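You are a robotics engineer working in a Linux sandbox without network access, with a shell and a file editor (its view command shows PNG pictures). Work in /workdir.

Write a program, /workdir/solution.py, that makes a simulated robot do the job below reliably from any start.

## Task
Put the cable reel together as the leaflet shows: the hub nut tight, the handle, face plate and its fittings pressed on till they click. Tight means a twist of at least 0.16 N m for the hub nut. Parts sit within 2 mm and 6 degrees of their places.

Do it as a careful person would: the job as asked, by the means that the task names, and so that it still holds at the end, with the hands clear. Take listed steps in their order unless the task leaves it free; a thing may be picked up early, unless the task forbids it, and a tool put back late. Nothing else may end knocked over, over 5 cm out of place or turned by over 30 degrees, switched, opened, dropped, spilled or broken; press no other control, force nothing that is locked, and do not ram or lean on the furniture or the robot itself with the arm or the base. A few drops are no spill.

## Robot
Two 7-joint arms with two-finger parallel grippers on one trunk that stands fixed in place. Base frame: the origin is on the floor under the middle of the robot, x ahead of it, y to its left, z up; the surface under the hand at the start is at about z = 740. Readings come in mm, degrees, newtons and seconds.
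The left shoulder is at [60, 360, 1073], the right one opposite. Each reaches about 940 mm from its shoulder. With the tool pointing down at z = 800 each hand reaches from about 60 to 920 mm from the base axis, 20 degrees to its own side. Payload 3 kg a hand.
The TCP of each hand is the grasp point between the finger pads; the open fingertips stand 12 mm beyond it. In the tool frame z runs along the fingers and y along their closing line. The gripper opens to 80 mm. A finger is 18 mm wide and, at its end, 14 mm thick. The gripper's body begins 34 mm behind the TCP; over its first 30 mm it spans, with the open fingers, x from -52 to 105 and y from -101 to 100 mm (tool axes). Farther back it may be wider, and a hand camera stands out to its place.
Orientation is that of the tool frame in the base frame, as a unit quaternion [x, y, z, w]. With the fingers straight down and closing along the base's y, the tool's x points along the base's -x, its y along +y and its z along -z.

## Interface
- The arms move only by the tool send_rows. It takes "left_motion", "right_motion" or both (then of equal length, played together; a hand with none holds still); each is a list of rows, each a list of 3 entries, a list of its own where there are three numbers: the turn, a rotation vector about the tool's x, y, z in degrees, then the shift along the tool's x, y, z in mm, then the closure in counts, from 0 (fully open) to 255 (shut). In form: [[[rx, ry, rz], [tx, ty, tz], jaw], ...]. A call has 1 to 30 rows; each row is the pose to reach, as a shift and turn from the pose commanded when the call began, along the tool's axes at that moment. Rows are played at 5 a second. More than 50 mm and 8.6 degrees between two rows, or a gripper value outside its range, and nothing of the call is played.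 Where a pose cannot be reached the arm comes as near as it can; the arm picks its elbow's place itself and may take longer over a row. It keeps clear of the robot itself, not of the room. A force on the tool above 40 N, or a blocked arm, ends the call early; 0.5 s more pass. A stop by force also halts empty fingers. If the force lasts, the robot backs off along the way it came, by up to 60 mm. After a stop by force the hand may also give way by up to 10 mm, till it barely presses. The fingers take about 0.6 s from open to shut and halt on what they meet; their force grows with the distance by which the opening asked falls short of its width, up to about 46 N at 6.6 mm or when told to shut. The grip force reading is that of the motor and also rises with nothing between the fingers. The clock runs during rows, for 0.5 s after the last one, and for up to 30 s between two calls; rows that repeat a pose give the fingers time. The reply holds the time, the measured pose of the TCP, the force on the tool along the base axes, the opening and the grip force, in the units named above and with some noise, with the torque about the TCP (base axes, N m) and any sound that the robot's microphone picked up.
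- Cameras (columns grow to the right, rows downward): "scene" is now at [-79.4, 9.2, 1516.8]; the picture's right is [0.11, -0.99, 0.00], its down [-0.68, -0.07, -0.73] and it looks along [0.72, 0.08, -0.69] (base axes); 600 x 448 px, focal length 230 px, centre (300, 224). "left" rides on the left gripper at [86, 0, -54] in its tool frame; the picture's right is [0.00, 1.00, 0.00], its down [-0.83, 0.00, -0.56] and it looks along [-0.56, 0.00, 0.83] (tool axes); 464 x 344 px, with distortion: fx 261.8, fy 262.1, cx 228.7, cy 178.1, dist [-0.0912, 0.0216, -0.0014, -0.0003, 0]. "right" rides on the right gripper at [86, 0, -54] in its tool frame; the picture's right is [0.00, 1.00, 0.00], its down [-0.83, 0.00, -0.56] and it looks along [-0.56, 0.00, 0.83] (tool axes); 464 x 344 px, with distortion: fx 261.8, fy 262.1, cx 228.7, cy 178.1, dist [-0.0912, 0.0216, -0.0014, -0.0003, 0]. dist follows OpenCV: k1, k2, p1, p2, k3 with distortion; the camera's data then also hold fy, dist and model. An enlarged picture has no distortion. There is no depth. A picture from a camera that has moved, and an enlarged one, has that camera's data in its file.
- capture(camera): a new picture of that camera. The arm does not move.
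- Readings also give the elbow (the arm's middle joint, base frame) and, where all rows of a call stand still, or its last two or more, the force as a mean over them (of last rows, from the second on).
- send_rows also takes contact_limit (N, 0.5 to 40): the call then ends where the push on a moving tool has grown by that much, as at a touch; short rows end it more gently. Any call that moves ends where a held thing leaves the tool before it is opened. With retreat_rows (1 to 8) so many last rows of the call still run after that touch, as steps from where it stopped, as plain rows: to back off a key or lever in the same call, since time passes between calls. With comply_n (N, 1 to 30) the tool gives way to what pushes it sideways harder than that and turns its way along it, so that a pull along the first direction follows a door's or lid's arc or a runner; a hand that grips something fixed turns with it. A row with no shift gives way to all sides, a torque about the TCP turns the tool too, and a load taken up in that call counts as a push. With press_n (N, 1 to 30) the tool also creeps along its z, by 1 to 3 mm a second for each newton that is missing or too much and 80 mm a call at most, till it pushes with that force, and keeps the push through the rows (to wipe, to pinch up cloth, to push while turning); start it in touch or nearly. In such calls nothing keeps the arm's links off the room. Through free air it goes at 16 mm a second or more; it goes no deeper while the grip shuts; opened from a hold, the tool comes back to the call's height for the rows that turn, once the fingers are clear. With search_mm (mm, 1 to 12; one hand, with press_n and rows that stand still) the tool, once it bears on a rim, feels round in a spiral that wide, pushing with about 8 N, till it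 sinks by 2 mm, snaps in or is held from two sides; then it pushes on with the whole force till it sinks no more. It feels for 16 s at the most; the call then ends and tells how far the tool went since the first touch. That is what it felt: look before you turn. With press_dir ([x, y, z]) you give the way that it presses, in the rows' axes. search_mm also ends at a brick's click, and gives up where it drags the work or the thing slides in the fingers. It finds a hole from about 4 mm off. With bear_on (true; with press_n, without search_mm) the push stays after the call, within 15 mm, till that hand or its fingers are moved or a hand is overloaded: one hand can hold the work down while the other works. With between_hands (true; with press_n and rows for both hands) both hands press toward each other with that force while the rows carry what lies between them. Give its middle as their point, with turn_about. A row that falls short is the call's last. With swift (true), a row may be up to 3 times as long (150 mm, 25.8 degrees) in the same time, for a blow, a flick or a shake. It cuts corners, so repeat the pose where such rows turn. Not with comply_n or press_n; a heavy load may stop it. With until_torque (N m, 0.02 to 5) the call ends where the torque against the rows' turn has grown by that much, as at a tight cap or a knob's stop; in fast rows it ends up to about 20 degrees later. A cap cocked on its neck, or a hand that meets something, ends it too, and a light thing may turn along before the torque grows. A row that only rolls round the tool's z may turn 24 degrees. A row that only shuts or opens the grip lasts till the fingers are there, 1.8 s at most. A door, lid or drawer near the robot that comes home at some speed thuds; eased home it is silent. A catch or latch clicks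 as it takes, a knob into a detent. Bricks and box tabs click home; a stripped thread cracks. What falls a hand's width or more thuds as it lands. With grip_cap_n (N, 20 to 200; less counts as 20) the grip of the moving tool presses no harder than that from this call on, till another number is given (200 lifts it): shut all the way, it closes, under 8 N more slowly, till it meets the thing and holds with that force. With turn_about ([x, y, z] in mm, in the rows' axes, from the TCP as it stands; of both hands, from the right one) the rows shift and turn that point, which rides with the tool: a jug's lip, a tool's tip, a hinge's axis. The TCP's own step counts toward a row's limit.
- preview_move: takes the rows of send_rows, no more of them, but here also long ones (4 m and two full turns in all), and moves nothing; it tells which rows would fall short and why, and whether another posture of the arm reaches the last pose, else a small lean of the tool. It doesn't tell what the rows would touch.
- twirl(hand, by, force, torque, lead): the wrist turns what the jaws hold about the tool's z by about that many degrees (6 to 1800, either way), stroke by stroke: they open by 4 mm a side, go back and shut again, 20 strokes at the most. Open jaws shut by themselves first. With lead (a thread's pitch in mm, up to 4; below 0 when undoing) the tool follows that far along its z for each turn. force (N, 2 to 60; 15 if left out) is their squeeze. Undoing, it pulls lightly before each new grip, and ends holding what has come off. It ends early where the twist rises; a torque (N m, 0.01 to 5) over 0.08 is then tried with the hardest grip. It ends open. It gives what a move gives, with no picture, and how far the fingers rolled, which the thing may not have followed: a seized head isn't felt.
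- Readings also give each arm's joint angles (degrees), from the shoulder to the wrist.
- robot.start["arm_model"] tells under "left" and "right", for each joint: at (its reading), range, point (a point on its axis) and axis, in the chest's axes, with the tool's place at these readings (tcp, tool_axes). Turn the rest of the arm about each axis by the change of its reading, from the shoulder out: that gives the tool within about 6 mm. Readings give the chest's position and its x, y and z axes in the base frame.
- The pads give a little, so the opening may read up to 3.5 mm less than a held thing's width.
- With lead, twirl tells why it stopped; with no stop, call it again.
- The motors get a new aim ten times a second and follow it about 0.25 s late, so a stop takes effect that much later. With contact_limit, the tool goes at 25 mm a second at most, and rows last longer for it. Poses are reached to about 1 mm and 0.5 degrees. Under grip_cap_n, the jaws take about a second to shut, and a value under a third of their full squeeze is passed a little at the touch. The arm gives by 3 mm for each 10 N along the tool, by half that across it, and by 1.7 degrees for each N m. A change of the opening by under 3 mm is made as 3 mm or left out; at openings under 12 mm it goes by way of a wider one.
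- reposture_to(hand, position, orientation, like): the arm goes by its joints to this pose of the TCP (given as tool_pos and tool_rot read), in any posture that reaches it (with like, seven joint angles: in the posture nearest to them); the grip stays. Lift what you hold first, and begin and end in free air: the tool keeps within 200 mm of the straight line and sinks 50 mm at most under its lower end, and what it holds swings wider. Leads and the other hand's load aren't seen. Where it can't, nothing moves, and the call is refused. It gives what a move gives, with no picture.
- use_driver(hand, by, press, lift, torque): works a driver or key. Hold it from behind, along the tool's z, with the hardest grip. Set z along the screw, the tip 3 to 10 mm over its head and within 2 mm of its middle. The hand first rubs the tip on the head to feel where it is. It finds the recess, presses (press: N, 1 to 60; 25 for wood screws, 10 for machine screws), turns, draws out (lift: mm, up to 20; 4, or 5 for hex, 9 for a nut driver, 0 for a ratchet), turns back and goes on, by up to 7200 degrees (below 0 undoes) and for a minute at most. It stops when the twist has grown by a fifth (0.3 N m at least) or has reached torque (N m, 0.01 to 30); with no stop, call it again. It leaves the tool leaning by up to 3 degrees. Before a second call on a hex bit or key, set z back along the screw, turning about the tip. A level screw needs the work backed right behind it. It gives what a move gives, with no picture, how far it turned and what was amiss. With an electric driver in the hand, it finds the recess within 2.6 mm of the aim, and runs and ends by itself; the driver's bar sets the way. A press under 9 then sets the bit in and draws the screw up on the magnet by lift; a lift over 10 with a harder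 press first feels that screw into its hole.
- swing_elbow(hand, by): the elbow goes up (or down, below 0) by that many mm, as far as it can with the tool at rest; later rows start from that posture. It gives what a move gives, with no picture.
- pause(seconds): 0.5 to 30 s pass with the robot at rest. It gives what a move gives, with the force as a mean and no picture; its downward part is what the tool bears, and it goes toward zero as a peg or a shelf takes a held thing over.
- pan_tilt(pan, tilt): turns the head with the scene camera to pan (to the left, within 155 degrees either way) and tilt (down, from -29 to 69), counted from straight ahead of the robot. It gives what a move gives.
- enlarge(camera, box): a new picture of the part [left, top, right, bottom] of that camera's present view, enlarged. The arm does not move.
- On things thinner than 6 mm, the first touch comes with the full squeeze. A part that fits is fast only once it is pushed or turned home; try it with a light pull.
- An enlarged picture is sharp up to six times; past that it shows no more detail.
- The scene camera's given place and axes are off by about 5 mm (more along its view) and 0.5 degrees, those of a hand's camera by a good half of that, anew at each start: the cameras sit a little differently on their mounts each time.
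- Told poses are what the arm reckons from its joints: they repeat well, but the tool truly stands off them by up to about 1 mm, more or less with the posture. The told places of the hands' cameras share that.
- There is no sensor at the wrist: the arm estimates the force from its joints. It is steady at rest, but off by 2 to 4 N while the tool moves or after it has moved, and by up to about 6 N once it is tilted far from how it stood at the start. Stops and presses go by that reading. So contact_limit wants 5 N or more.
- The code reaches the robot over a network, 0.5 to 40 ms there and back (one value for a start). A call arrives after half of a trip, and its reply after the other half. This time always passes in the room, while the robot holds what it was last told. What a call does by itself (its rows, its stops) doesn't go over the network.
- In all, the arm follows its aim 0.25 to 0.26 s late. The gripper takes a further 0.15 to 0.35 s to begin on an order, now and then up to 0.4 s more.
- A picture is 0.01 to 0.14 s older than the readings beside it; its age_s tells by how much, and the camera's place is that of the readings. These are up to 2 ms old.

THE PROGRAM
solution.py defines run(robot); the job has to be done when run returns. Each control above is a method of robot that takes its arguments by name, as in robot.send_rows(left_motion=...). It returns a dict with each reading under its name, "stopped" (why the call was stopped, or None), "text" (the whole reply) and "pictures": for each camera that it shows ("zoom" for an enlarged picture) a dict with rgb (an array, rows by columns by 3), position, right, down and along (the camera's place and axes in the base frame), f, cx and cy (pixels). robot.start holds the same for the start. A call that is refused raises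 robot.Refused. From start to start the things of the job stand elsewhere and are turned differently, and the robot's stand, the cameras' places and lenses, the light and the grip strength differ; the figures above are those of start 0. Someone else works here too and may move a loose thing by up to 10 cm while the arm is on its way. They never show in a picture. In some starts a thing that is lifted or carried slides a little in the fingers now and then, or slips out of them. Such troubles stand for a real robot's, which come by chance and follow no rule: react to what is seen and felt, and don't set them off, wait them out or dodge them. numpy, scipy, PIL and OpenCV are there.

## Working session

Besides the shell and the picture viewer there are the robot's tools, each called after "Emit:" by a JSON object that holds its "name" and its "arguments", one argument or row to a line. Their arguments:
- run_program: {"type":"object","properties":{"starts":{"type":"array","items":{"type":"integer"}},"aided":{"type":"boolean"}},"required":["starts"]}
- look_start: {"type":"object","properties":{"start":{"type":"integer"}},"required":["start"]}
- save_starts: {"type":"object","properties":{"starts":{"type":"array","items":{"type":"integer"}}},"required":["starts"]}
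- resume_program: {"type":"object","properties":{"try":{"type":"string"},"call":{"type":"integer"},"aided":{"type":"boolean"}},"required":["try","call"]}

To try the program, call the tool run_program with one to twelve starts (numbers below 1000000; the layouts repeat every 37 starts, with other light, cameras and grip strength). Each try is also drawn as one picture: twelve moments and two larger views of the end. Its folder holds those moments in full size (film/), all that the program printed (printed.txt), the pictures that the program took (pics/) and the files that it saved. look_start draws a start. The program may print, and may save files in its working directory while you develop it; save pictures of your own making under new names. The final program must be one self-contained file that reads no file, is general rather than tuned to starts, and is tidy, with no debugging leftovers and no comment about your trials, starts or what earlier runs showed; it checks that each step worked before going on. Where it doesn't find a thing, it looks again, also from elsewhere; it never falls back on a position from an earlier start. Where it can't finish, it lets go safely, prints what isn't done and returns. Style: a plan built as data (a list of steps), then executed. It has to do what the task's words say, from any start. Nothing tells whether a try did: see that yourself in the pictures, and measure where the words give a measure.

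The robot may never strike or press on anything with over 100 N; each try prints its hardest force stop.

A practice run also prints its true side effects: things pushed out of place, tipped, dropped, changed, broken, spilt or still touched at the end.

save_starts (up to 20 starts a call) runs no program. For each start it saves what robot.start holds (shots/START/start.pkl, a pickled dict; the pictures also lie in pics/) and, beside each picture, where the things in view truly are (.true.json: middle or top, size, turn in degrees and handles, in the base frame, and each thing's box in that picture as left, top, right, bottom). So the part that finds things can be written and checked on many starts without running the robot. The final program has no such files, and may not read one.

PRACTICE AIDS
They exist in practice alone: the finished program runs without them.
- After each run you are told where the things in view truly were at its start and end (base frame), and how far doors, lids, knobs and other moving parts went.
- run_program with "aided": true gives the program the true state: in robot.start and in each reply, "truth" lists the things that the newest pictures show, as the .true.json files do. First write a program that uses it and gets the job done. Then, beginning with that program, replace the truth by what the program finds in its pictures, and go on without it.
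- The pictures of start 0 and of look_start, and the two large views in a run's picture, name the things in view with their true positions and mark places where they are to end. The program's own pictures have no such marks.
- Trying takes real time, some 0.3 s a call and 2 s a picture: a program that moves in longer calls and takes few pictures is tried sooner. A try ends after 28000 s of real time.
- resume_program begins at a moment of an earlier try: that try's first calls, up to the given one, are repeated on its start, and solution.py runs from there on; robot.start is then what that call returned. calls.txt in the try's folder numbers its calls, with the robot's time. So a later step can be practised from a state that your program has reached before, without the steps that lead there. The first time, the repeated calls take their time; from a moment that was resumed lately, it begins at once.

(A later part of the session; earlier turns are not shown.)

```bash
cd /workdir && cat src/a_geo.py src/b_shapes.py src/c_parts.py
```

```text
import itertools
from dataclasses import dataclass, field

import cv2
import numpy as np
from scipy.spatial.transform import Rotation


# ---------------------------------------------------------------- poses (4 x 4 matrices, mm and degrees)

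UP = np.array([0.0, 0.0, 1.0])


def shift(x=0.0, y=0.0, z=0.0):
    pose = np.eye(4)
    pose[:3, 3] = x, y, z
    return pose


def spin(vector):
    pose = np.eye(4)
    pose[:3, :3] = cv2.Rodrigues(np.radians(np.asarray(vector, float)))[0]
    return pose


def rot_x(angle):
    return spin((angle, 0, 0))


def rot_y(angle):
    return spin((0, angle, 0))


def rot_z(angle):
    return spin((0, 0, angle))


def inverse(pose):
    back = np.eye(4)
    back[:3, :3] = pose[:3, :3].T
    back[:3, 3] = -pose[:3, :3].T @ pose[:3, 3]
    return back


def place(pose, points):
    return np.asarray(points, float) @ pose[:3, :3].T + pose[:3, 3]


def moved_to(pose, position):
    moved = pose.copy()
    moved[:3, 3] = position
    return moved


def trued(pose):
    """The pose without the rounding errors of many products."""
    return moved_to(spin(turn_between(np.eye(4), pose)), pose[:3, 3])


def turn_between(a, b):
    """Rotation vector, in the outer frame, that turns pose a into pose b."""
    return Rotation.from_matrix(b[:3, :3] @ a[:3, :3].T).as_rotvec(degrees=True)


def nudged(pose, step, pivot):
    """The pose shifted by step[:3] and turned by step[3:] about a pivot, all in the outer frame."""
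    return shift(*(pivot + step[:3])) @ spin(step[3:]) @ shift(*-pivot) @ pose


def norm(vector):
    return float(np.linalg.norm(vector))


def unit(vectors):
    vectors = np.asarray(vectors, float)
    return vectors / (np.linalg.norm(vectors, axis=-1, keepdims=True) + 1e-12)


def wrap(angle, period=360.0):
    return (angle + period / 2) % period - period / 2


def heading(vector):
    return float(np.degrees(np.arctan2(vector[1], vector[0])))


def compass(angle):
    return np.array([np.cos(np.radians(angle)), np.sin(np.radians(angle)), 0.0])


def angle_between(a, b):
    return float(np.degrees(np.arctan2(norm(np.cross(a, b)), np.dot(a, b))))


def swung(a, b):
    """The least turn that takes direction a to direction b."""
    axis = np.cross(a, b)
    return spin(unit(axis if norm(axis) > 1e-7 else np.cross(a, (0.6, 0.7, 0.3))) * angle_between(a, b))


def tilt_of(pose):
    return angle_between(pose[:3, 2], UP)


def levelled(pose):
    return moved_to(swung(pose[:3, 2], UP) @ pose, pose[:3, 3])


# ---------------------------------------------------------------- solids

def half_planes(corners):
    """Outward normals and offsets of the sides of a convex, counter-clockwise polygon."""
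    sides = unit(np.roll(corners, -1, 0) - corners)
    normals = np.c_[sides[:, 1], -sides[:, 0]]
    return normals, (normals * corners).sum(1)


def along(a, b, step):
    """Evenly spread points between a and b, each with the line's direction."""
    count = int(norm(b - a) / step + 0.937)
    share = (np.arange(count)[:, None] + 0.5) / max(count, 1)
    return np.c_[a + share * (b - a), np.tile(unit(b - a), (count, 1))]


class Prism:
    """A convex outline in x and y, drawn out from z0 to z1."""

    def __init__(self, corners, z0, z1, cut=False):
        self.corners, self.z0, self.z1, self.cut = np.array(corners, float), z0, z1, cut
        self.normals, self.offsets = half_planes(self.corners)

    def depth(self, points):
        sideways = (self.offsets[:, None] - self.normals @ points[:, :2].T).min(0)
        return np.minimum(sideways, np.minimum(points[:, 2] - self.z0, self.z1 - points[:, 2]))

    def edges(self, step):
        low, high = (np.c_[self.corners, np.full(len(self.corners), z)] for z in (self.z0, self.z1))
        ends = [*zip(low, np.roll(low, 1, 0)), *zip(high, np.roll(high, 1, 0)), *zip(low, high)]
        return np.vstack([along(a, b, step) for a, b in ends])

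    def contours(self, eye, step):
        return np.zeros((0, 6))


class Lathe:
    """A convex profile in radius and height, turned about an upright axis."""

    def __init__(self, profile, centre=(0, 0), cut=False):
        self.profile, self.centre, self.cut = np.array(profile, float), np.array(centre, float), cut
        normals, offsets = half_planes(self.profile)
        off_axis = (self.profile[:, 0] + np.roll(self.profile[:, 0], -1)) > 0
        self.normals, self.offsets = normals[off_axis], offsets[off_axis]
        self.sides = list(zip(self.profile[off_axis], np.roll(self.profile, -1, 0)[off_axis]))

    def depth(self, points):
        radius = np.hypot(points[:, 0] - self.centre[0], points[:, 1] - self.centre[1])
        return (self.offsets[:, None] - self.normals @ np.stack([radius, points[:, 2]])).min(0)

    def edges(self, step):
        rings = []
        for radius, z in self.profile[self.profile[:, 0] > 0]:
            turn = np.linspace(0, 2 * np.pi, max(16, int(2 * np.pi * radius / step)), endpoint=False)
            cos, sin, zero = np.cos(turn), np.sin(turn), np.zeros_like(turn)
            rings.append(np.c_[self.centre[0] + radius * cos, self.centre[1] + radius * sin, zero + z, -sin, cos, zero])
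        return np.vstack(rings)

    def contours(self, eye, step):
        """The lines at which the curved sides turn away from the eye."""
        lines, towards = [np.zeros((0, 6))], eye[:2] - self.centre
        for (a, b), (radial, axial), offset in zip(self.sides, self.normals, self.offsets):
            cosine = (offset - axial * eye[2]) / (radial * norm(towards) + 1e-9)
            if abs(radial) > 0.1 and abs(cosine) < 0.98 and not self.cut:
                for sign in (-1, 1):
                    out = compass(heading(towards) + sign * np.degrees(np.arccos(cosine)))
                    lines.append(along(*(np.r_[self.centre, z] + r * out for r, z in (a, b)), step))
        return np.vstack(lines)


class Posed:
    """A piece set at another pose."""

    def __init__(self, piece, pose):
        self.piece, self.pose, self.back, self.cut = piece, pose, inverse(pose), piece.cut

    def depth(self, points):
        return self.piece.depth(place(self.back, points))

    def moved(self, lines):
        return np.c_[place(self.pose, lines[:, :3]), lines[:, 3:] @ self.pose[:3, :3].T]

    def edges(self, step):
        return self.moved(self.piece.edges(step))

    def contours(self, eye, step):
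        return self.moved(self.piece.contours(place(self.back, eye), step))


def block(x0, x1, y0, y1, z0, z1, cut=False):
    (x0, x1), (y0, y1) = sorted((x0, x1)), sorted((y0, y1))
    return Prism([(x0, y0), (x1, y0), (x1, y1), (x0, y1)], z0, z1, cut)


def square(x, y, side, z0, z1, cut=False):
    return block(x - side / 2, x + side / 2, y - side / 2, y + side / 2, z0, z1, cut)


def tube(inner, outer, z0, z1, centre=(0, 0), cut=False):
    return Lathe([(inner, z0), (outer, z0), (outer, z1), (inner, z1)], centre, cut)


def stud(radius, z0, z1, bevel, centre=(0, 0)):
    return Lathe([(0, z0), (radius, z0), (radius, z1 - bevel), (radius - bevel, z1), (0, z1)], centre)


class Solid:
    """Pieces added or cut away in turn, with points along the creases that a camera can see."""

    def __init__(self, pieces, step):
        self.pieces, self.step = pieces, step
        edges = np.vstack([piece.edges(step) for piece in pieces])
        across = unit(np.cross(edges[:, 3:], (0.31, 0.53, 0.79)))
        other = np.cross(edges[:, 3:], across)
        filled = np.mean([self.depth(edges[:, :3] + 0.2 * (np.cos(a) * across + np.sin(a) * other)) > 0
                          for a in np.linspace(0.01, 6.29, 32, endpoint=False)], 0)
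        self.is_crease = (abs(filled - 0.5) > 0.05) & (abs(filled - 0.5) < 0.45)
        self.creases = edges[self.is_crease]
        self.low, self.high = self.creases[:, :3].min(0), self.creases[:, :3].max(0)
        self.middle = (self.low + self.high) / 2
        self.radius = np.linalg.norm(self.creases[:, :3] - self.middle, axis=1).max()

    def depth(self, points):
        """About how far inside the points lie; below zero outside."""
        depth = np.full(len(points), -1e3)
        for piece in self.pieces:
            depth = np.minimum(depth, -piece.depth(points)) if piece.cut else np.maximum(depth, piece.depth(points))
        return depth

    def outline(self, eye):
        contours = np.vstack([piece.contours(eye, self.step) for piece in self.pieces])
        return np.vstack([self.creases, contours[abs(self.depth(contours[:, :3])) < 0.05]])

    def hides(self, points, eye, margin=-0.03):
        """Which points have some of this solid between them and the eye."""
        rays = unit(eye - points) + 1e-9
        a, b = (self.low - 1 - points) / rays, (self.high + 1 - points) / rays
        enter, leave = np.maximum(np.minimum(a, b).max(1), 0.5), np.maximum(a, b).min(1)
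        leave = np.minimum(leave, np.linalg.norm(eye - points, axis=1))
        hidden, live = np.zeros(len(points), bool), np.flatnonzero(enter < leave)
        for _ in range(60):
            if not len(live):
                break
            gap = -self.depth(points[live] + enter[live, None] * rays[live]) - margin
            hidden[live[gap < 0]] = True
            enter[live] += np.maximum(gap, 0.5)
            live = live[(gap >= 0) & (enter[live] < leave[live])]
        return hidden


# ---------------------------------------------------------------- the shapes of the parts and of the hand

SIDES = (-1, 1)
PEG_PINS = [73.5 * compass(angle)[:2] for angle in (90, 210, 330)]
CAP_PIN, LENS_PIN = (-50.3, 22.1), (50.3, 22.1)


def ring(inner, outer, height, inner_bevel, outer_bevel):
    a, b = inner_bevel, outer_bevel
    return Lathe([(inner + a, 0), (outer - b, 0), (outer, b), (outer, height - b),
                  (outer - b, height), (inner + a, height), (inner, height - a), (inner, a)])


def blind_hole(depth):
    return [tube(0, 3.4, 0.6, depth, cut=True), Lathe([(0, 0), (4, 0), (3.4, 0.6), (0, 0.6)], cut=True)]


SHELL = Solid([tube(89, 94, 8, 52), block(80, 96, -14, 14, 8, 52, cut=True), tube(0, 94, 0, 8),
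               stud(7, 8, 31, 0.8), stud(4, 31, 45.2, 1)]
              + [block(86, 94, s * 14, s * 20, 8, 51.5) for s in SIDES]
              + [block(s * 36.2, s * 53.7, -112.8, -73, 0, 15.8) for s in SIDES]
              + [square(s * 45, -105, 6, 15.8, 30.8) for s in SIDES], 2.0)
HANDLE = Solid([block(-52.4, 52.4, -25, -9.3, 0, 16.2)]
               + [block(s * 37, s * 53, -9.3, 24.4, 0, 17) for s in SIDES]
               + [square(s * 45, 17.4, 6.9, 0, 17, cut=True) for s in SIDES], 1.5)
GUIDE = Solid([block(-8.5, 8.5, -19, 19, 0, 42)]
              + [block(-4.45, 4.45, s * 13.55, s * 19, 0, 42, cut=True) for s in SIDES], 1.5)
WASHER = Solid([ring(7.4, 18, 8, 1, 0.5)], 1.5)
DRUM = Solid([tube(7.4, 77.7, 0, 4), tube(54, 58, 4, 36.2), tube(7.4, 13.8, 4, 8.2)], 2.5)
NUT = Solid([ring(4.2, 15.3, 14, 0.8, 0.5)], 1.2)
PLATE = Solid([tube(0, 94, 6, 16), tube(84, 88, 0, 6), square(0, 0, 58.5, 16, 24), square(0, 0, 51.6, 6, 24, cut=True),
               block(-22.3, 22.3, -62.4, -42, 16, 16.3)]
              + [stud(3, 16, 25.1, 0.5, pin) for pin in PEG_PINS]
              + [stud(2.9, 16, 23, 0.5, pin) for pin in (CAP_PIN, LENS_PIN)], 2.0)
SOCKET = Solid([square(0, 0, 58.9, 16, 23.3), square(0, 0, 50, 0, 16), block(-2.55, 2.55, 6.5, 15.7, 16, 23.3, cut=True)]
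               + [block(s * 7.35, s * 15, -13.8, -8.6, 16, 23.3, cut=True) for s in SIDES], 1.5)
CAP = Solid([stud(8, 0, 11, 1.2), *blind_hole(8)], 0.8)
PEG = Solid([stud(7, 0, 24, 1.2), *blind_hole(12)], 0.8)

PAD_CENTRE, FINGERTIP = 3.3, 12.0       # along the tool's z
CAMERA_MOUNT = shift(86.3, 0, -54.3) @ rot_y(-34.2) @ rot_z(90)


def finger_pads(gap):
    """The two grooved pads and their backs, in the tool's frame."""
    outline = [(-8.75, -5.4), (8.75, -5.4), (8.75, 9.6), (5.45, FINGERTIP), (-5.45, FINGERTIP), (-8.75, 9.6)]
    groove = [(-2.23, 0), (2.23, 0), (0, 1.57)]
    pieces = []
    for face in (rot_z(angle) @ shift(0, gap / 2, 0) for angle in (0, 180)):
        pieces += [Posed(Prism(outline, -9.5, 0), face @ rot_x(90)),
                   Posed(Prism(groove, -5.4, FINGERTIP, cut=True), face),
                   Posed(Prism(groove, -8.75, 8.75, cut=True), face @ shift(z=3.4) @ rot_y(90))]
    return pieces


def finger_bodies(gap, start=0.0):
    """Each finger's end, from a given depth behind its face, and its flared shank."""
    outline = [(-8.75, -5.4), (8.75, -5.4), (8.75, 9.6), (5.45, FINGERTIP), (-5.45, FINGERTIP), (-8.75, 9.6)]
    shank = [(8, -5.4), (19, -28), (19, -36), (27, -36), (27, -26), (16.5, -5.4)]
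    pieces = []
    for face in (rot_z(angle) @ shift(0, gap / 2, 0) for angle in (0, 180)):
        pieces += [Posed(Prism(outline, -14.4, -start), face @ rot_x(90)),
                   Posed(Prism(shank[:1] + shank[2:], -9.5, 9.5), face @ rot_z(90) @ rot_x(90))]
    return pieces
```

```bash
cd /workdir && cat src/d_vision.py src/e_arm.py
```

```text
# ---------------------------------------------------------------- fitting solids to pictures

class View:
    """An undistorted picture, its camera's pose and the known things that stand in its way."""

    def __init__(self, picture, pose, blockers=()):
        self.rgb, self.pose, self.blockers = picture["rgb"], pose, list(blockers)
        self.f, self.centre = picture["f"], np.array([picture["cx"], picture["cy"]]) - 0.5
        self.size = np.array(self.rgb.shape[1::-1])
        self.smooth = cv2.GaussianBlur(self.rgb.astype(np.float32), (0, 0), 0.9)
        grey = self.smooth.mean(2)
        self.grain = float(np.percentile(abs(grey[:, 2:] - grey[:, :-2])[::3, ::3], 40)) + 0.05

    @property
    def eye(self):
        return self.pose[:3, 3]

    def project(self, points):
        local = (np.asarray(points, float) - self.eye) @ self.pose[:3, :3]
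        depth = np.maximum(local[..., 2], 1.0)
        return self.centre + self.f * local[..., :2] / depth[..., None], depth

    def ray(self, pixels):
        flat = (np.asarray(pixels, float) - self.centre) / self.f
        return np.concatenate([flat, np.ones(flat.shape[:-1] + (1,))], -1) @ self.pose[:3, :3].T

    def on_level(self, pixels, z):
        rays = self.ray(pixels)
        return self.eye + rays * ((z - self.eye[2]) / np.minimum(rays[..., 2:], -1e-3))

    def sample(self, pixels, image=None):
        pixels = pixels.astype(np.float32)
        return cv2.remap(self.smooth if image is None else image, pixels[..., 0], pixels[..., 1],
                         cv2.INTER_LINEAR, borderMode=cv2.BORDER_REPLICATE)

    def sees(self, points):
        pixels, _ = self.project(points)
        seen = ((pixels > 4) & (pixels < self.size - 5)).all(1)
        for solid, pose in self.blockers:
            back = inverse(pose)
            seen[seen] = ~solid.hides(place(back, points[seen]), place(back, self.eye), margin=0.4)
        return seen

    def outline(self, solid, pose):
        """The solid's visible edge points in its own frame, their pixels and the normals there."""
        eye = place(inverse(pose), self.eye)
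        edges = solid.outline(eye)
        edges = edges[self.sees(place(pose, edges[:, :3]))]
        edges = edges[~solid.hides(edges[:, :3], eye)]
        pixels, depth = self.project(place(pose, edges[:, :3]))
        tangents = self.project(place(pose, edges[:, :3] + 0.1 * edges[:, 3:]))[0] - pixels
        long = np.linalg.norm(tangents, axis=1) > 0.02 * self.f / depth
        return edges[long, :3], pixels[long], unit(tangents[long]) @ np.array([[0.0, 1], [-1, 0]])

    def edges_near(self, pixels, normals, reach):
        """Offsets along the normals, and strengths from 0 to 1, of the picture's edges within reach."""
        steps = np.arange(-reach - 4, reach + 5)
        tangents = normals @ np.array([[0.0, -1], [1, 0]])
        grid = pixels[:, None] + steps[:, None] * normals[:, None]
        colour = np.mean([self.sample(grid + k * tangents[:, None]) for k in (-3, -1.5, 0, 1.5, 3)], 0)
        change = colour[:, 2:] - colour[:, :-2]
        light = change.mean(2)
        slope = np.sqrt(light ** 2 + 0.5 * change.var(2))
        before, here, after = slope[:, 2:-4], slope[:, 3:-3], slope[:, 4:-2]
        rise = here - 0.8 * np.minimum(slope[:, :-6], slope[:, 6:])
        clear = rise / (2.5 * self.grain + 0.008 * colour[:, 4:-4].mean(2))
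        strength = np.where((here >= before) & (here > after), np.clip(clear, 0, 1e3) ** 2, 0)
        offsets = steps[4:-4] + 0.5 * (before - after) / np.minimum(before - 2 * here + after, -1e-6)
        return np.clip(offsets, -reach - 1, reach + 1), np.clip((strength - 0.5) / (strength + 2.5), 0, 1)


@dataclass
class Fit:
    pose: np.ndarray
    score: float = 0.0      # share of the expected edge points that lie on an edge of the picture
    points: int = 0


def fit(solid, pose, views, slack, reach, anchor=None):
    """Move the solid until its edges lie on the pictures' edges.

    slack: how far it may lie from the anchor (three shifts, three turns); reach: first search width in mm.
    """
    anchor = pose if anchor is None else anchor
    stiffness = 1 / np.asarray(slack, float) ** 2
    scales = [view.f / view.project(place(pose, solid.middle))[1] for view in views]
    result = Fit(pose)
    for share in (1.0, 0.45, 0.2, 0.0):
        found = []
        for view, scale in zip(views, scales):
            points, pixels, normals = view.outline(solid, pose)
            if len(points):
                width = max(share * reach * scale, 2.0)
                offsets, strength = view.edges_near(pixels, normals, int(width) + 1)
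                found.append((view, points, normals, (pixels * normals).sum(1)[:, None] + offsets, strength, width))
        if not found:
            return result
        for narrowing in (0.6, 0.5, 0.4, 0.33, 0.27):
            pivot, hits = place(pose, solid.middle), []
            away = np.r_[pivot - place(anchor, solid.middle), turn_between(anchor, pose)]
            matrix, pull = np.diag(stiffness), -stiffness * away
            for view, points, normals, lines, strength, width in found:
                world = place(pose, points)
                pixels, depth = view.project(world)
                gaps, spread = lines - (pixels * normals).sum(1)[:, None], max(narrowing * width, 0.9)
                liking = strength * np.exp(-0.5 * (gaps / spread) ** 2)
                total = liking.sum(1)
                gap, weight = (liking * gaps).sum(1) / (total + 1e-9), total / (total + 0.15) * 0.3 / spread ** 2
                outward = ((pixels - view.centre) * normals).sum(1, keepdims=True)
                by_shift = np.c_[view.f * normals, -outward] / depth[:, None] @ view.pose[:3, :3].T
                rows = np.c_[by_shift, np.radians(np.cross(world - pivot, by_shift))]
                matrix, pull = matrix + rows.T * weight @ rows, pull + rows.T @ (weight * gap)
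                hits.append((strength * np.exp(-0.5 * (gaps / 1.2) ** 2)).max(1))
            pose = nudged(pose, 1.3 * np.linalg.solve(matrix, pull), pivot)
        hits = np.concatenate(hits)
        result = Fit(pose, float(hits.mean()), len(hits))
    return result


# ---------------------------------------------------------------- the arms

POINTING_DOWN = rot_y(180)
UPPER_ARM, FOREARM, FOREARM_BEND, WRIST_OFFSET, WRIST_TO_TOOL = 326.6, 392.8, 12.1, 88.0, 207.0
ROLL_RANGE = (-192.0, 102.0)    # of the last joint, clear of its ends


def tool_pose(position, yaw=0.0, lean=0.0):
    """Fingers down; at yaw 0 the camera is on the robot's side, and a lean above 0 raises it."""
    return shift(*position) @ rot_z(yaw) @ POINTING_DOWN @ rot_y(lean)


def split_turn(pose):
    """A tool's orientation as its swing away from pointing down and its yaw."""
    swing = swung(-UP, pose[:3, 2])
    return turn_between(np.eye(4), swing), heading(-(swing.T @ pose)[:3, 0])


class Hand:
    """One arm with its gripper and camera."""

    def __init__(self, link, side):
        self.link, self.side, self.sign = link, side, 1 if side == "left" else -1
        model = link.robot.start["arm_model"][side]
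        self.shoulder = np.array(link.robot.start["chest position"], float) + model["point"][0]
        self.mount, self.aim, self.jaw, self.load = CAMERA_MOUNT, self.pose, 0, None

    def reading(self, name):
        return np.array(self.link.readings[f"{self.side}_{name}"], float)

    @property
    def pose(self):
        pose = shift(*self.reading("tool_pos"))
        pose[:3, :3] = Rotation.from_quat(self.reading("tool_rot")).as_matrix()
        return pose

    @property
    def gap(self):
        return float(self.reading("finger_gap"))

    @property
    def force(self):
        return self.reading("force")

    def posture(self, poses):
        """Stretch (mm), forearm twist, wrist bend and roll with the elbow up, for an array of tool poses."""
        fingers, flange = poses[:, :3, 2], poses[:, :3, 3] - WRIST_TO_TOOL * poses[:, :3, 2] - self.shoulder
        offset = unit(flange * (1, 1, 0))
        for _ in range(6):
            wrist = flange - WRIST_OFFSET * offset
            stretch, ahead = np.linalg.norm(wrist, axis=1), unit(wrist * (1, 1, 0))
            corner = (stretch ** 2 + FOREARM ** 2 - UPPER_ARM ** 2) / (2 * stretch * FOREARM)
            pitch = np.arcsin(wrist[:, 2] / stretch) - np.arccos(np.clip(corner, -1, 1)) - np.radians(FOREARM_BEND)
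            forearm = ahead * np.cos(pitch)[:, None] + UP * np.sin(pitch)[:, None]
            hinge = unit(np.cross(forearm, fingers))
            offset = np.cross(fingers, hinge)
        twist = np.degrees(np.arccos(np.clip((hinge * np.cross(UP, ahead)).sum(1), -1, 1)))
        bend = np.degrees(np.arccos(np.clip((forearm * fingers).sum(1), -1, 1)))
        roll = np.degrees(np.arctan2((offset * poses[:, :3, 1]).sum(1), -(offset * poses[:, :3, 0]).sum(1)))
        return stretch, twist, bend, wrap(-self.sign * roll + 45) - 45

    def strain(self, poses):
        """How awkward each tool pose is for this arm: 0 at ease, infinite out of reach."""
        stretch, twist, bend, roll = self.posture(poses)
        spare_roll = np.minimum(roll - ROLL_RANGE[0], ROLL_RANGE[1] - roll)
        cost = ((np.maximum(stretch - 660, 0) / 25) ** 2 + (np.maximum(30 - bend, 0) / 10) ** 2
                + (np.maximum(twist - 70, 0) / 25) ** 2 + (np.maximum(25 - spare_roll, 0) / 20) ** 2
                + 0.3 * (roll / 180) ** 2)
        fine = (stretch > 235) & (stretch < 708) & (bend > 12) & (bend < 150) & (twist < 115) & (spare_roll > 0)
        return np.where(fine, cost, np.inf)

    def line(self, start, end, speed):
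        """Poses a row apart from start to end, turning the way that the wrist allows."""
        (swing_a, yaw_a), (swing_b, yaw_b) = split_turn(start), split_turn(end)
        roll_a, roll_b = self.sign * self.posture(np.array([start, end]))[3]
        sweep = wrap(heading(end[:3, 3] - self.shoulder) - heading(start[:3, 3] - self.shoulder))
        turn = roll_b - roll_a + sweep + wrap(yaw_b - yaw_a - (roll_b - roll_a + sweep))
        count = int(max(norm(end[:3, 3] - start[:3, 3]) / (speed / 5), (abs(turn) + norm(swing_b - swing_a)) / 7.5)) + 1
        shares = np.arange(1, count + 1) / count
        if count > 1:
            shares = np.r_[0.35 / count, shares[:-1], 1 - 0.35 / count, 1]
        return [shift(*(start[:3, 3] + s * (end[:3, 3] - start[:3, 3]))) @ spin(swing_a + s * (swing_b - swing_a))
                @ rot_z(yaw_a + s * turn) @ POINTING_DOWN for s in shares]

    def play(self, poses, **options):
        """Send the tool through the poses; returns why it stopped early, if it did."""
        for first in range(0, len(poses), 20):
            back = inverse(self.aim)
            steps = [back @ pose for pose in poses[first:first + 20]]
            rows = [[turn_between(np.eye(4), step).tolist(), step[:3, 3].tolist(), self.jaw] for step in steps]
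            reply = self.link.call("send_rows", **{f"{self.side}_motion": rows}, **options)
            self.aim = trued(poses[first + len(steps) - 1])
            if reply["stopped"] or "press_n" in options:
                self.aim = self.pose
            if reply["stopped"]:
                return reply["stopped"]
        return None

    def trust_reading(self, share):
        """Rows count from the commanded pose, which is never told: keep its estimate near the measured one."""
        error = np.r_[self.pose[:3, 3] - self.aim[:3, 3], turn_between(self.aim, self.pose)]
        far = norm(error[:3]) > 1.5 or norm(error[3:]) > 0.8
        self.aim = nudged(self.aim, error * (1.0 if far else share), self.aim[:3, 3])

    def move(self, *poses, speed=220.0, **options):
        """Go through free air, in straight lines."""
        path = [pose for a, b in zip((self.aim, *poses), poses) for pose in self.line(a, b, speed)]
        stopped = self.play(path + path[-1:], **options)
        self.trust_reading(0.4)
        return stopped

    def settle(self, pose, point=(0, 0, 0), tolerance=0.2, tries=6):
        """Bring a point of the tool to within the tolerance, sideways, of where the pose has it."""
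        for _ in range(tries):
            error = place(pose, point) - place(self.pose, point)
            if norm(error[:2]) < tolerance and abs(error[2]) < 0.6 and norm(turn_between(self.pose, pose)) < 0.35:
                return
            self.trust_reading(0.6)
            self.move(pose, speed=40)

    def open_to(self, gap):
        self.jaw = int(np.clip(round(255 * (1 - gap / 80)), 0, 255))
        return self.play([self.aim] * 3)

    def rest(self):
        self.link.call("pause", seconds=0.5)


class Link:
    """The line to the robot, with the newest readings and the sounds heard."""

    def __init__(self, robot):
        self.robot, self.readings, self.sounds = robot, robot.start, []

    def call(self, name, **arguments):
        reply = getattr(self.robot, name)(**arguments)
        if "t" in reply:
            self.readings = reply
        return reply

    def enlarge(self, camera, directions):
        """An enlarged picture that holds the given directions (in the camera's frame)."""
        lens = self.robot.start["pictures"][camera]
        size = np.array(lens["rgb"].shape[1::-1], float)
        flat = np.clip(directions[:, :2] / np.maximum(directions[:, 2:], 1.0), -1.4, 1.4)
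        squared = (flat ** 2).sum(1, keepdims=True)
        k1, k2 = lens.get("dist", (0, 0))[:2]
        pixels = np.clip((lens["cx"], lens["cy"]) + lens["f"] * flat * (1 + k1 * squared + k2 * squared ** 2), 0, size)
        extent = size * np.clip((np.ptp(pixels, axis=0) / size).max(), 1 / 6, 1)
        corner = np.clip((pixels.min(0) + pixels.max(0) - extent) / 2, 0, size - extent)
        box = np.minimum(np.r_[corner, corner + extent], np.tile(size, 2))
        return self.call("enlarge", camera=camera, box=box.tolist())["pictures"]["zoom"]
```

```bash
cd /workdir && cat exp/common.py exp/sk.py exp/e5.py exp/e6.py exp/e7.py dv.py mont.py
```

```text
np.set_printoptions(suppress=True,linewidth=200,precision=2)
from PIL import Image
import pickle
def campose(d):
    P=np.eye(4); M=np.c_[d['right'],d['down'],d['along']]; U,_,Vt=np.linalg.svd(M); P[:3,:3]=U@Vt; P[:3,3]=d['position']; return P
def drawv(view,items,name,gamma=0.55):
    im=(255*(view.rgb/255.)**gamma).astype('uint8')
    for solid,pose in items:
        pts,px,n=view.outline(solid,pose)
        if not len(px): continue
        o,s=view.edges_near(px,n,3); hit=(s*np.exp(-0.5*(o/1.2)**2)).max(1)
        for p,h in zip(px,hit): cv2.circle(im,(int(p[0]*16),int(p[1]*16)),10,(0,255,0) if h>0.4 else (255,0,255),-1,cv2.LINE_AA,4)
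    Image.fromarray(im).save(name+'.png')
def shot(h,pts,pad=4,blockers=()):
    h.rest(); cam=h.pose@h.mount; loc=place(inverse(cam),pts); loc=np.vstack([loc+(pad,pad,0),loc-(pad,pad,0)])
    p=h.link.enlarge(h.side,loc); v=View(p,cam,[(Solid(finger_bodies(h.gap),20),h.pose),*blockers]); v.told=campose(p); return v
def calib(h):
    S=Solid(finger_pads(h.gap),0.7); P=h.pose; h.rest(); vs=[]
    back=Solid(finger_bodies(h.gap,9.9),20)
    for s in SIDES:
        pts=S.creases[S.creases[:,1]*s>0,:3]; loc=place(inverse(CAMERA_MOUNT),pts)
        p=h.link.enlarge(h.side,np.vstack([loc+(7,7,0),loc-(7,7,0)])); vs.append(View(p,CAMERA_MOUNT))
    fs=[fit(S,shift(*(CAMERA_MOUNT[:3,:3]@(x,y,0))),vs,[3,3,3,.3,.3,.3],2.5,anchor=np.eye(4)) for x in(-4,0,4) for y in (-4,0,4)]
    f=max(fs,key=lambda f:f.score); f=fit(S,f.pose,vs,[3,3,3,.3,.3,.3],.5,anchor=np.eye(4))
    h.mount=inverse(f.pose)@CAMERA_MOUNT; c=inverse(CAMERA_MOUNT)@h.mount
    print('calib',h.side,c[:3,3],turn_between(np.eye(4),c),f.score)
SOL={'reel shell':SHELL,'lead guide':GUIDE,'nylon washer':WASHER,'winding drum':DRUM,'carrying handle':HANDLE,'hub nut':NUT,'face plate':PLATE,'socket module':SOCKET,'reset cap':CAP,'pilot lens':CAP,'winding peg':PEG}
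class Rob:
    def __init__(s,robot,start):
        s.r=robot; s.start={**pickle.load(open(f'/workdir/shots/{start}/start.pkl','rb')),**{k:v for k,v in robot.start.items() if k!='pictures'}}
    def __getattr__(s,n): return getattr(s.r,n)
def truth(link,name,near=None,cam='scene'):
    T=link.robot.capture(camera=cam)['truth']
    T=T['things'] if isinstance(T,dict) else T
    c=[t for t in T if t['name']==name]
    if not c: print('no truth for',name); return None
    t=min(c,key=lambda t:norm(np.array(t['centre'][:2])-near[:2])) if near is not None else c[0]
    return shift(*t['centre'])@rot_z(t['yaw'])@shift(*-SOL[name].middle)
N=[0]
def see(h,solid,pose,slack=(5,5,.3,.1,.1,3),reach=2.5,blockers=(),name='',pts=None):
    v=shot(h,place(pose,solid.creases[:,:3] if pts is None else pts),pad=5,blockers=blockers); f=fit(solid,pose,[v],slack,reach); f=fit(solid,f.pose,[v],slack,0.6,anchor=pose)
    N[0]+=1; drawv(v,[(solid,f.pose)],f'v{N[0]:02d}_{name}')
    print('see',name,round(f.score,2),f.points,'d',place(f.pose,solid.middle)-place(pose,solid.middle),turn_between(pose,f.pose)); return f.pose
def snd(h):
    t=h.link.readings['text']; return [l for l in t.split('\n') if any(k in l.lower() for k in('sound','click','hear','thud','crack','stopped'))]
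def pick(h,solid,pose,G,width,name,slack=(5,5,.3,.1,.1,3),extra=14,inslack=(1,1,1,1,1,1)):
    T=pose@G; h.jaw=int(255*(1-min(80,width+extra)/80)); h.move(moved_to(h.aim,np.r_[h.aim[:2,3],900]),moved_to(T,np.r_[T[:2,3],900]),T@shift(z=-70))
    p=truth(h.link,name,place(pose,solid.middle),h.side)
    if p is not None and norm((place(p,solid.middle)-place(pose,solid.middle))[:2])>8: print('MOVED'); return pick(h,solid,p,G,width,name,slack,extra,inslack)
    pose=see(h,solid,pose,slack,name=name); T=pose@G; h.move(T@shift(z=-20),speed=100); h.move(T,speed=50); h.settle(T,tolerance=.5,tries=2)
    h.open_to(0); print('grip',name,h.gap,h.reading('grip_force'),h.force); I=inverse(h.pose)@pose
    h.move(shift(z=40)@h.aim,speed=60); h.rest(); print('lifted',h.gap,h.force,h.reading('moment'))
    p=see(h,solid,h.pose@I,inslack,1.5,name='inhand'); return inverse(h.pose)@p
def down(h,mm,step=1.0,fmax=30,quiet=1.5):
    h.rest(); f0=h.force; z0=h.pose[2,3]
    for k in range(int(mm/step)):
        s=h.play([shift(z=-step)@h.aim]); f=h.force-f0
        if norm(f)>quiet or snd(h): print('  dn',round((k+1)*step,1),round(z0-h.pose[2,3],1),f,snd(h))
        if f[2]>fmax or s: break
def bring(h,I,goal,above,high=900):
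    T=goal@inverse(I); h.move(moved_to(h.aim,np.r_[h.aim[:2,3],high]),moved_to(T,np.r_[T[:2,3],high]),shift(z=above)@T)
def down_tool(x,y,z,yaw=0,lean=0): return tool_pose((x,y,z),yaw,lean)
def hands(robot,start=11):
    link=Link(Rob(robot,start)); L=Hand(link,'left'); R=Hand(link,'right')
    L.mount=CAMERA_MOUNT@shift(1.77,3.64,.29)@spin((.2,.06,-.09)); R.mount=CAMERA_MOUNT@shift(-1.8,1.66,-.68)@spin((0,-.36,-.29)); return link,L,R
def assemble(h,solid,I,reel,seat,entry,name,look=SHELL,at=np.eye(4),lookat=None,over=6,fmax=30,step=1.0,off=(0,0),search=False,lookup=45,extra=()):
    bring(h,I,reel@seat,entry+lookup); B=[(solid,h.pose@I),*extra]
    if lookup>10: reel=see(h,look,reel@at,(1,1,.3,.1,.1,.4),1.5,B,'reel',lookat)@inverse(at)
    h.move(shift(z=entry+8)@reel@seat@inverse(I),speed=80)
    p=see(h,solid,h.pose@I,(1,1,1,1,1,1),1.0,name='inhand2'); I=inverse(h.pose)@p
    T=shift(off[0],off[1],entry+3)@reel@seat@inverse(I); h.move(T,speed=40); h.settle(T,I[:3,3],tries=3); print('aim err',place(h.pose,I[:3,3])-place(T,I[:3,3]))
    h.rest(); s=h.play([shift(z=-k)@h.aim for k in np.linspace(0,entry+3+2,20)[1:]],contact_limit=6); print('touch',s and s[:60],(inverse(reel@seat)@h.pose@I)[:3,3],h.force,snd(h)[:-1])
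    if search and (inverse(reel@seat)@h.pose@I)[2,3]>entry-2:
        t=h.link.readings['t']; h.play([h.aim]*3,press_n=10,search_mm=4); print('search',h.link.readings['t']-t,h.link.readings['text'].split('\n')[-2:],(inverse(reel@seat)@h.pose@I)[:3,3],h.force)
        s=h.play([shift(z=-k)@h.aim for k in np.linspace(0,entry+2,20)[1:]],contact_limit=6); print('touch',s and s[:60],(inverse(reel@seat)@h.pose@I)[:3,3],h.force,snd(h)[:-1])
    down(h,over,step,fmax); print('part in seat',(inverse(reel@seat)@h.pose@I)[:3,3]); return reel
def poke(h,T,gap,mm=16,fmax=38):
    h.open_to(gap); h.move(shift(z=25)@T); h.move(shift(z=4)@T,speed=50); s=h.play([shift(z=-k)@h.aim for k in np.linspace(0,8,10)[1:]],contact_limit=5); print('poke touch',h.pose[2,3]-T[2,3],snd(h)[:-1])
    down(h,mm,1.0,fmax); print('poke end',h.pose[2,3]-T[2,3]); h.move(shift(z=60)@T,speed=80)
def run(robot):
    link,L,R=hands(robot); R.jaw=int(255*(1-46/80)); R.move(tool_pose((626,31,950)))
    reel=shift(626,31,749.8)@rot_z(-83); D=[(DRUM,reel@shift(0,0,17))]; reel=see(R,SHELL,reel,(2,2,.3,.1,.1,2),blockers=D,name='shell')
    see(R,GUIDE,reel@shift(90,0,9),(1,1,2,1,1,1),blockers=[(SHELL,reel)],name='guide')
    P=shift(653,-207,749.5)@rot_z(-87)
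    I=pick(R,PLATE,P,tool_pose((0,0,29.2),90),58.5,'face plate',extra=14)
    bring(R,I,reel@shift(0,0,46),60); L.move(tool_pose((480,300,830),110,-35)); v=shot(L,place(R.pose@I,PLATE.creases[:,:3])); drawv(v,[(PLATE,R.pose@I),(SHELL,reel)],'under'); Image.fromarray(v.rgb).save('under_raw.png')
    L.move(tool_pose((420,480,1050)))
    reel=assemble(R,PLATE,I,reel,shift(0,0,46),6,'plate',over=20,fmax=37,search=True,lookup=10)
    R.open_to(72); R.move(shift(z=90)@R.aim,speed=80); top=see(R,PLATE,reel@shift(0,0,46),(1,1,3,1,1,1),name='plate_on'); print(top.tolist())
    P=truth(link,'socket module'); P[2,3]=749.5
    I=pick(R,SOCKET,P,tool_pose((0,0,27),90),58.9,'socket module',extra=14)
    top=assemble(R,SOCKET,I,top,shift(0,0,8),16,'socket',look=PLATE,over=20,fmax=37,search=True,lookup=60)
    R.open_to(72); R.move(shift(z=90)@R.aim,speed=80); see(R,SOCKET,top@shift(0,0,8),(1,1,3,1,1,1),name='socket_on')
    for name,pin in (('reset cap',CAP_PIN),('pilot lens',LENS_PIN)):
        P=shift(*{'reset cap':(516,-130),'pilot lens':(527,-251)}[name],749.5)
        I=pick(R,CAP,P,tool_pose((0,0,13.5),0),16,name,slack=(5,5,.3,.1,.1,.01),inslack=(1,1,1,1,1,.01))
        top=assemble(R,CAP,I,top,shift(*pin,16)@rot_z(173),7,name,look=PLATE,over=16,fmax=30,search=True,lookup=30,extra=[(SOCKET,top@shift(0,0,8))])
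        R.open_to(24); R.move(shift(z=60)@R.aim,speed=80); see(R,CAP,top@shift(*pin,16),(1,1,3,1,1,.01),name='cap_on')
    print(top.tolist())
def lying(c,head): return shift(*c)@rot_z(head)@rot_y(90)@shift(0,0,-12)
def find_peg(h,c):
    vs=[]
    for yaw in (0,80):
        h.move(tool_pose((c[0],c[1],c[2]+90),yaw)); vs.append(shot(h,np.array([c]),20))
    fs=[fit(PEG,lying(c,a),vs,[4,4,.5,1,1,15],3) for a in range(0,360,20)]; fs.sort(key=lambda f:-f.score); print([(round(f.score,2),round(heading(f.pose[:3,2]))) for f in fs[:8]])
    return fs[0].pose
def run(robot):
    link,L,R=hands(robot); top=trued(np.array([[0.15225,0.98834,0,626.55],[-0.98833,0.15225,0.0045,32.2],[0.0044,0,1,798.05],[0,0,0,1]]))
    R.open_to(26); R.move(moved_to(R.aim,(600,-50,920)))
    for c,pin,spot in (((599,-357,756.5),PEG_PINS[0],(500,-250)),((407,-391,747),PEG_PINS[1],(500,-250))):
        P=find_peg(R,np.array(c)); m=place(P,(0,0,14)); a=heading(P[:3,2]); opts=[]
        for yaw,lean in ((a,50),(a+180,-30)):
            T=tool_pose(m,yaw,lean); low=12*np.cos(np.radians(lean))+8.75*abs(np.sin(np.radians(lean))); T=shift(z=low+1-7)@T; T=shift(*(-3.3*T[:3,2]*(1,1,0)))@T; opts.append((R.strain(T[None])[0],lean,T)); print(yaw,lean,np.ravel(R.posture(T[None])),opts[-1][0],T[:3,2]@P[:3,2])
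        _,lean,T=min(opts,key=lambda o:o[0]); R.move(shift(z=100)@T); R.move(T@shift(z=-40),speed=100); P=see(R,PEG,P,(3,3,.5,1,1,3),name='peg'); T=shift(*(place(P,(0,0,14))-m))@T
        R.move(T,speed=40); R.settle(T,tolerance=.5,tries=2); R.open_to(0); print('grip',R.gap,R.force); I=inverse(R.pose)@P; R.move(shift(z=60)@R.aim,speed=60); I=inverse(R.pose)@see(R,PEG,R.pose@I,(1,1,1,2,2,2),1.5,name='in')
        Ts=np.array([tool_pose((*spot,830),y,-30 if lean>0 else 50) for y in range(0,360,15)]); T=Ts[np.argmin(R.strain(Ts))]; R.move(shift(z=40)@T,T); I=inverse(R.pose)@see(R,PEG,R.pose@I,(1,1,1,2,2,2),1.5,name='in')
        low=place(T@I,PEG.creases[:,:3])[:,2].min(); T=shift(z=749.5+1-low)@T; R.move(T,speed=40); print('tilt',tilt_of(R.pose@I),R.force); P=levelled(R.pose@I); P[2,3]=749.5; R.open_to(26); R.move(R.aim@shift(z=-40),speed=50); P=see(R,PEG,P,(3,3,.3,.1,.1,.01),name='stood')
        P=moved_to(np.eye(4),P[:3,3]); R.move(shift(z=60)@R.aim); T=P@tool_pose((0,0,20),0); R.move(shift(z=60)@T); P=see(R,PEG,P,(3,3,.3,.1,.1,.01),name='stood'); T=P@tool_pose((0,0,20),0); R.move(T,speed=50); R.open_to(0); I=inverse(R.pose)@P; R.move(shift(z=40)@T,speed=60); I=inverse(R.pose)@see(R,PEG,R.pose@I,(1,1,1,1,1,.01),1.5,name='in')
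        top=assemble(R,PEG,I,top,shift(*pin,17)@rot_z(81),8,'peg',look=PLATE,over=0,search=True,lookup=30,extra=[(SOCKET,top@shift(0,0,9))]); R.open_to(24); R.move(shift(z=40)@R.aim,speed=60)
        T=top@shift(*pin,17+24)@rot_z(81)@tool_pose((0,0,12)); R.open_to(0); R.move(shift(z=5)@T,speed=50); R.rest(); f0=R.force
        if spot and c[0]>500:
            for n in (10,20,30): R.play([R.aim]*6,press_n=n,comply_n=1.5); print('press',n,R.pose[:3,3]-T[:3,3],R.force-f0,snd(R))
            R.play([R.aim]*3); print(R.force-f0); s=R.play([shift(z=-24)@R.aim]*3); print('hard',s,R.force-f0,snd(R),R.pose[:3,3]-T[:3,3])
        else:
            for k in range(12):
                f=R.force-f0; R.play([shift(*(f[:2]/6),-2)@R.aim]); print('press',R.pose[:3,3]-T[:3,3],R.force-f0,snd(R))
        R.move(shift(z=60)@T,speed=60); R.open_to(26); see(R,PEG,top@shift(*pin,17),(1,1,3,1,1,.01),name='peg_on'); R.move(shift(z=40)@R.aim)
    reel=shift(626.5,32.2,749.8)@rot_z(-83); T=reel@tool_pose((0,-139.5,31),0); R.open_to(34); R.move(tool_pose((420,-480,1050))); L.open_to(34); L.move(shift(z=150)@T,shift(z=30)@T); L.move(T,speed=50); L.open_to(0); print(L.gap)
    C=shift(626.5,32.2,0); L.move(*[shift(-k*7,0,0)@C@rot_z(-k*4.5)@inverse(C)@T for k in range(1,11)],speed=60); print(L.force); L.open_to(34); L.move(shift(z=150)@L.aim)
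def run(robot):
    link=Link(robot); L=Hand(link,'left'); R=Hand(link,'right'); out={'views':[],'truth':[],'close':[]}
    def keep(r):
        for t in r.get('truth',[]):
            if not any(t['name']==u['name'] and norm(np.array(t['centre'])-u['centre'])<8 for u in out['truth']): out['truth'].append(t)
    def zoom(cam,box):
        r=robot.enlarge(camera=cam,box=[float(b) for b in box]); keep(r); return dict(r['pictures']['zoom'])
    keep(robot.start)
    out['cal']=[]
    def calpics(h):
        S=Solid(finger_pads(h.gap),0.7); ps=[]
        for s in SIDES:
            loc=place(inverse(CAMERA_MOUNT),S.creases[S.creases[:,1]*s>0,:3]); ps.append(dict(link.enlarge(h.side,np.vstack([loc+(9,9,0),loc-(9,9,0)]))))
        out['cal'].append((h.side,h.gap,ps))
    for h in (L,R): h.move(tool_pose((400,h.sign*480,1050))); calpics(h); calib(h)
    link.call('pan_tilt',pan=5,tilt=46); p=zoom('scene',(130,97,470,351)); out['scene']=(p,campose(p))
    b=[t for t in out['truth'] if 'board' in t['name']][0]['centre']
    for h in (L,R):
        h.move(tool_pose((b[0]-160,b[1]+h.sign*225,1040))); h.rest(); cam=h.pose@h.mount
        for box in [(0,0,464,344)]+[(x,y,x+232,y+172) for x in (0,116,232) for y in (0,110)]: out['views'].append((zoom(h.side,box),cam,h.pose,h.gap))
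        h.open_to(40); h.move(tool_pose((b[0]-120,b[1]+h.sign*150,900),h.sign*-90)); h.rest(); calpics(h); h.open_to(80); h.move(tool_pose((400,h.sign*480,1050)))
    nut=[t for t in out['truth'] if 'nut' in t['name']][0]
    if False:
        h=L if nut['centre'][1]>0 else R
        for yaw,lean in ((0,0),(60,-15),(-60,-25)):
            h.move(tool_pose(np.array(nut['centre'])+(0,0,70),yaw,lean)); v=shot(h,np.array([nut['centre']]),24); out['close'].append((dict(rgb=v.rgb,f=v.f,cx=v.centre[0]+.5,cy=v.centre[1]+.5),v.pose))
    pickle.dump(out,open('survey.pkl','wb')); pass
"""dev helpers: load the sources, load saved pictures, draw overlays"""
import glob,json,sys,numpy as np,cv2
from PIL import Image
def load(*names):
    g={}
    for f in sorted(glob.glob('/workdir/src/*.py')):
        if not names or f.split('/')[-1][0] in names: exec(compile(open(f).read(),f,'exec'),g)
    return g
def pic(path):
    d=json.load(open(path+'.json')); d={k:(np.array(v) if isinstance(v,list) else v) for k,v in d.items()}
    d['rgb']=np.array(Image.open(path+'.png').convert('RGB')); return d
def back(d,u,v,z):
    r=d['along']+d['right']*(u-d['cx'])/d['f']+d['down']*(v-d['cy'])/d['f']
    return d['position']+r*(z-d['position'][2])/r[2]
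def ortho(d,c,z,half,yaw=0,n=700,gamma=0.6,grid=10):
    a=np.radians(yaw); s=np.linspace(-half,half,n); X,Y=np.meshgrid(s,-s)
    P=np.stack([c[0]+X*np.cos(a)-Y*np.sin(a),c[1]+X*np.sin(a)+Y*np.cos(a),X*0+z],-1)-d['position']
    zz=P@d['along']; u=d['cx']+d['f']*(P@d['right'])/zz; v=d['cy']+d['f']*(P@d['down'])/zz
    im=cv2.remap(d['rgb'],u.astype('f4'),v.astype('f4'),cv2.INTER_CUBIC); im=(255*(im/255.)**gamma).astype('uint8')
    for g in np.arange(-(half//grid)*grid,half,grid):
        k=int(round((g+half)/(2*half)*(n-1)))
        im[k,::4]=(0,255,0); im[::4,k]=(0,255,0); cv2.putText(im,str(int(g)),(k,10),0,0.35,(255,255,0)); cv2.putText(im,str(int(-g)),(0,k),0,0.35,(255,255,0))
    return im
def grid(ims,cols,out='/workdir/w/m.png'):
    h=max(i.shape[0] for i in ims);w=max(i.shape[1] for i in ims);M=np.zeros((-(-len(ims)//cols)*h,cols*w,3),'uint8')
    for k,i in enumerate(ims): M[k//cols*h:k//cols*h+i.shape[0],k%cols*w:k%cols*w+i.shape[1]]=i
    Image.fromarray(M).save(out)
def campose(d):
    P=np.eye(4); M=np.c_[d['right'],d['down'],d['along']]; U,_,Vt=np.linalg.svd(M); P[:3,:3]=U@Vt; P[:3,3]=d['position']; return P
def draw(view,items,gamma=0.55,scale=1.0):
    im=(255*(view.rgb/255.)**gamma).astype('uint8')
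    if scale!=1: im=cv2.resize(im,None,fx=scale,fy=scale,interpolation=cv2.INTER_CUBIC)
    for solid,pose in items:
        pts,px,n=view.outline(solid,pose)
        if not len(px): continue
        o,s=view.edges_near(px,n,3); hit=(s*np.exp(-0.5*(o/1.2)**2)).max(1)
        for p,h in zip(px,hit):
            q=((p+0.5)*scale-0.5)*16
            cv2.circle(im,(int(q[0]),int(q[1])),10,(0,255,0) if h>0.4 else (255,0,255),-1,cv2.LINE_AA,4)
    return im
import sys,numpy as np
from PIL import Image,ImageDraw
def mont(out,cols,files,scale=1.0,gamma=1.0):
    ims=[Image.open(f).convert('RGB') for f in files]
    ims=[i.resize((int(i.width*scale),int(i.height*scale)),Image.LANCZOS) for i in ims]
    w=max(i.width for i in ims);h=max(i.height for i in ims);rows=-(-len(ims)//cols)
    M=Image.new('RGB',(w*cols,h*rows))
    for k,i in enumerate(ims):
        if gamma!=1: i=Image.fromarray((255*(np.array(i)/255.)**gamma).astype('uint8'))
        ImageDraw.Draw(i).text((3,3),files[k].split('/')[-1],fill=(255,255,0)); M.paste(i,(k%cols*w,k//cols*h))
    M.save(out)
if __name__=='__main__':
    a=sys.argv[1:]
    mont('w/m.png',int(a[0]),a[3:],float(a[1]),float(a[2]))
```

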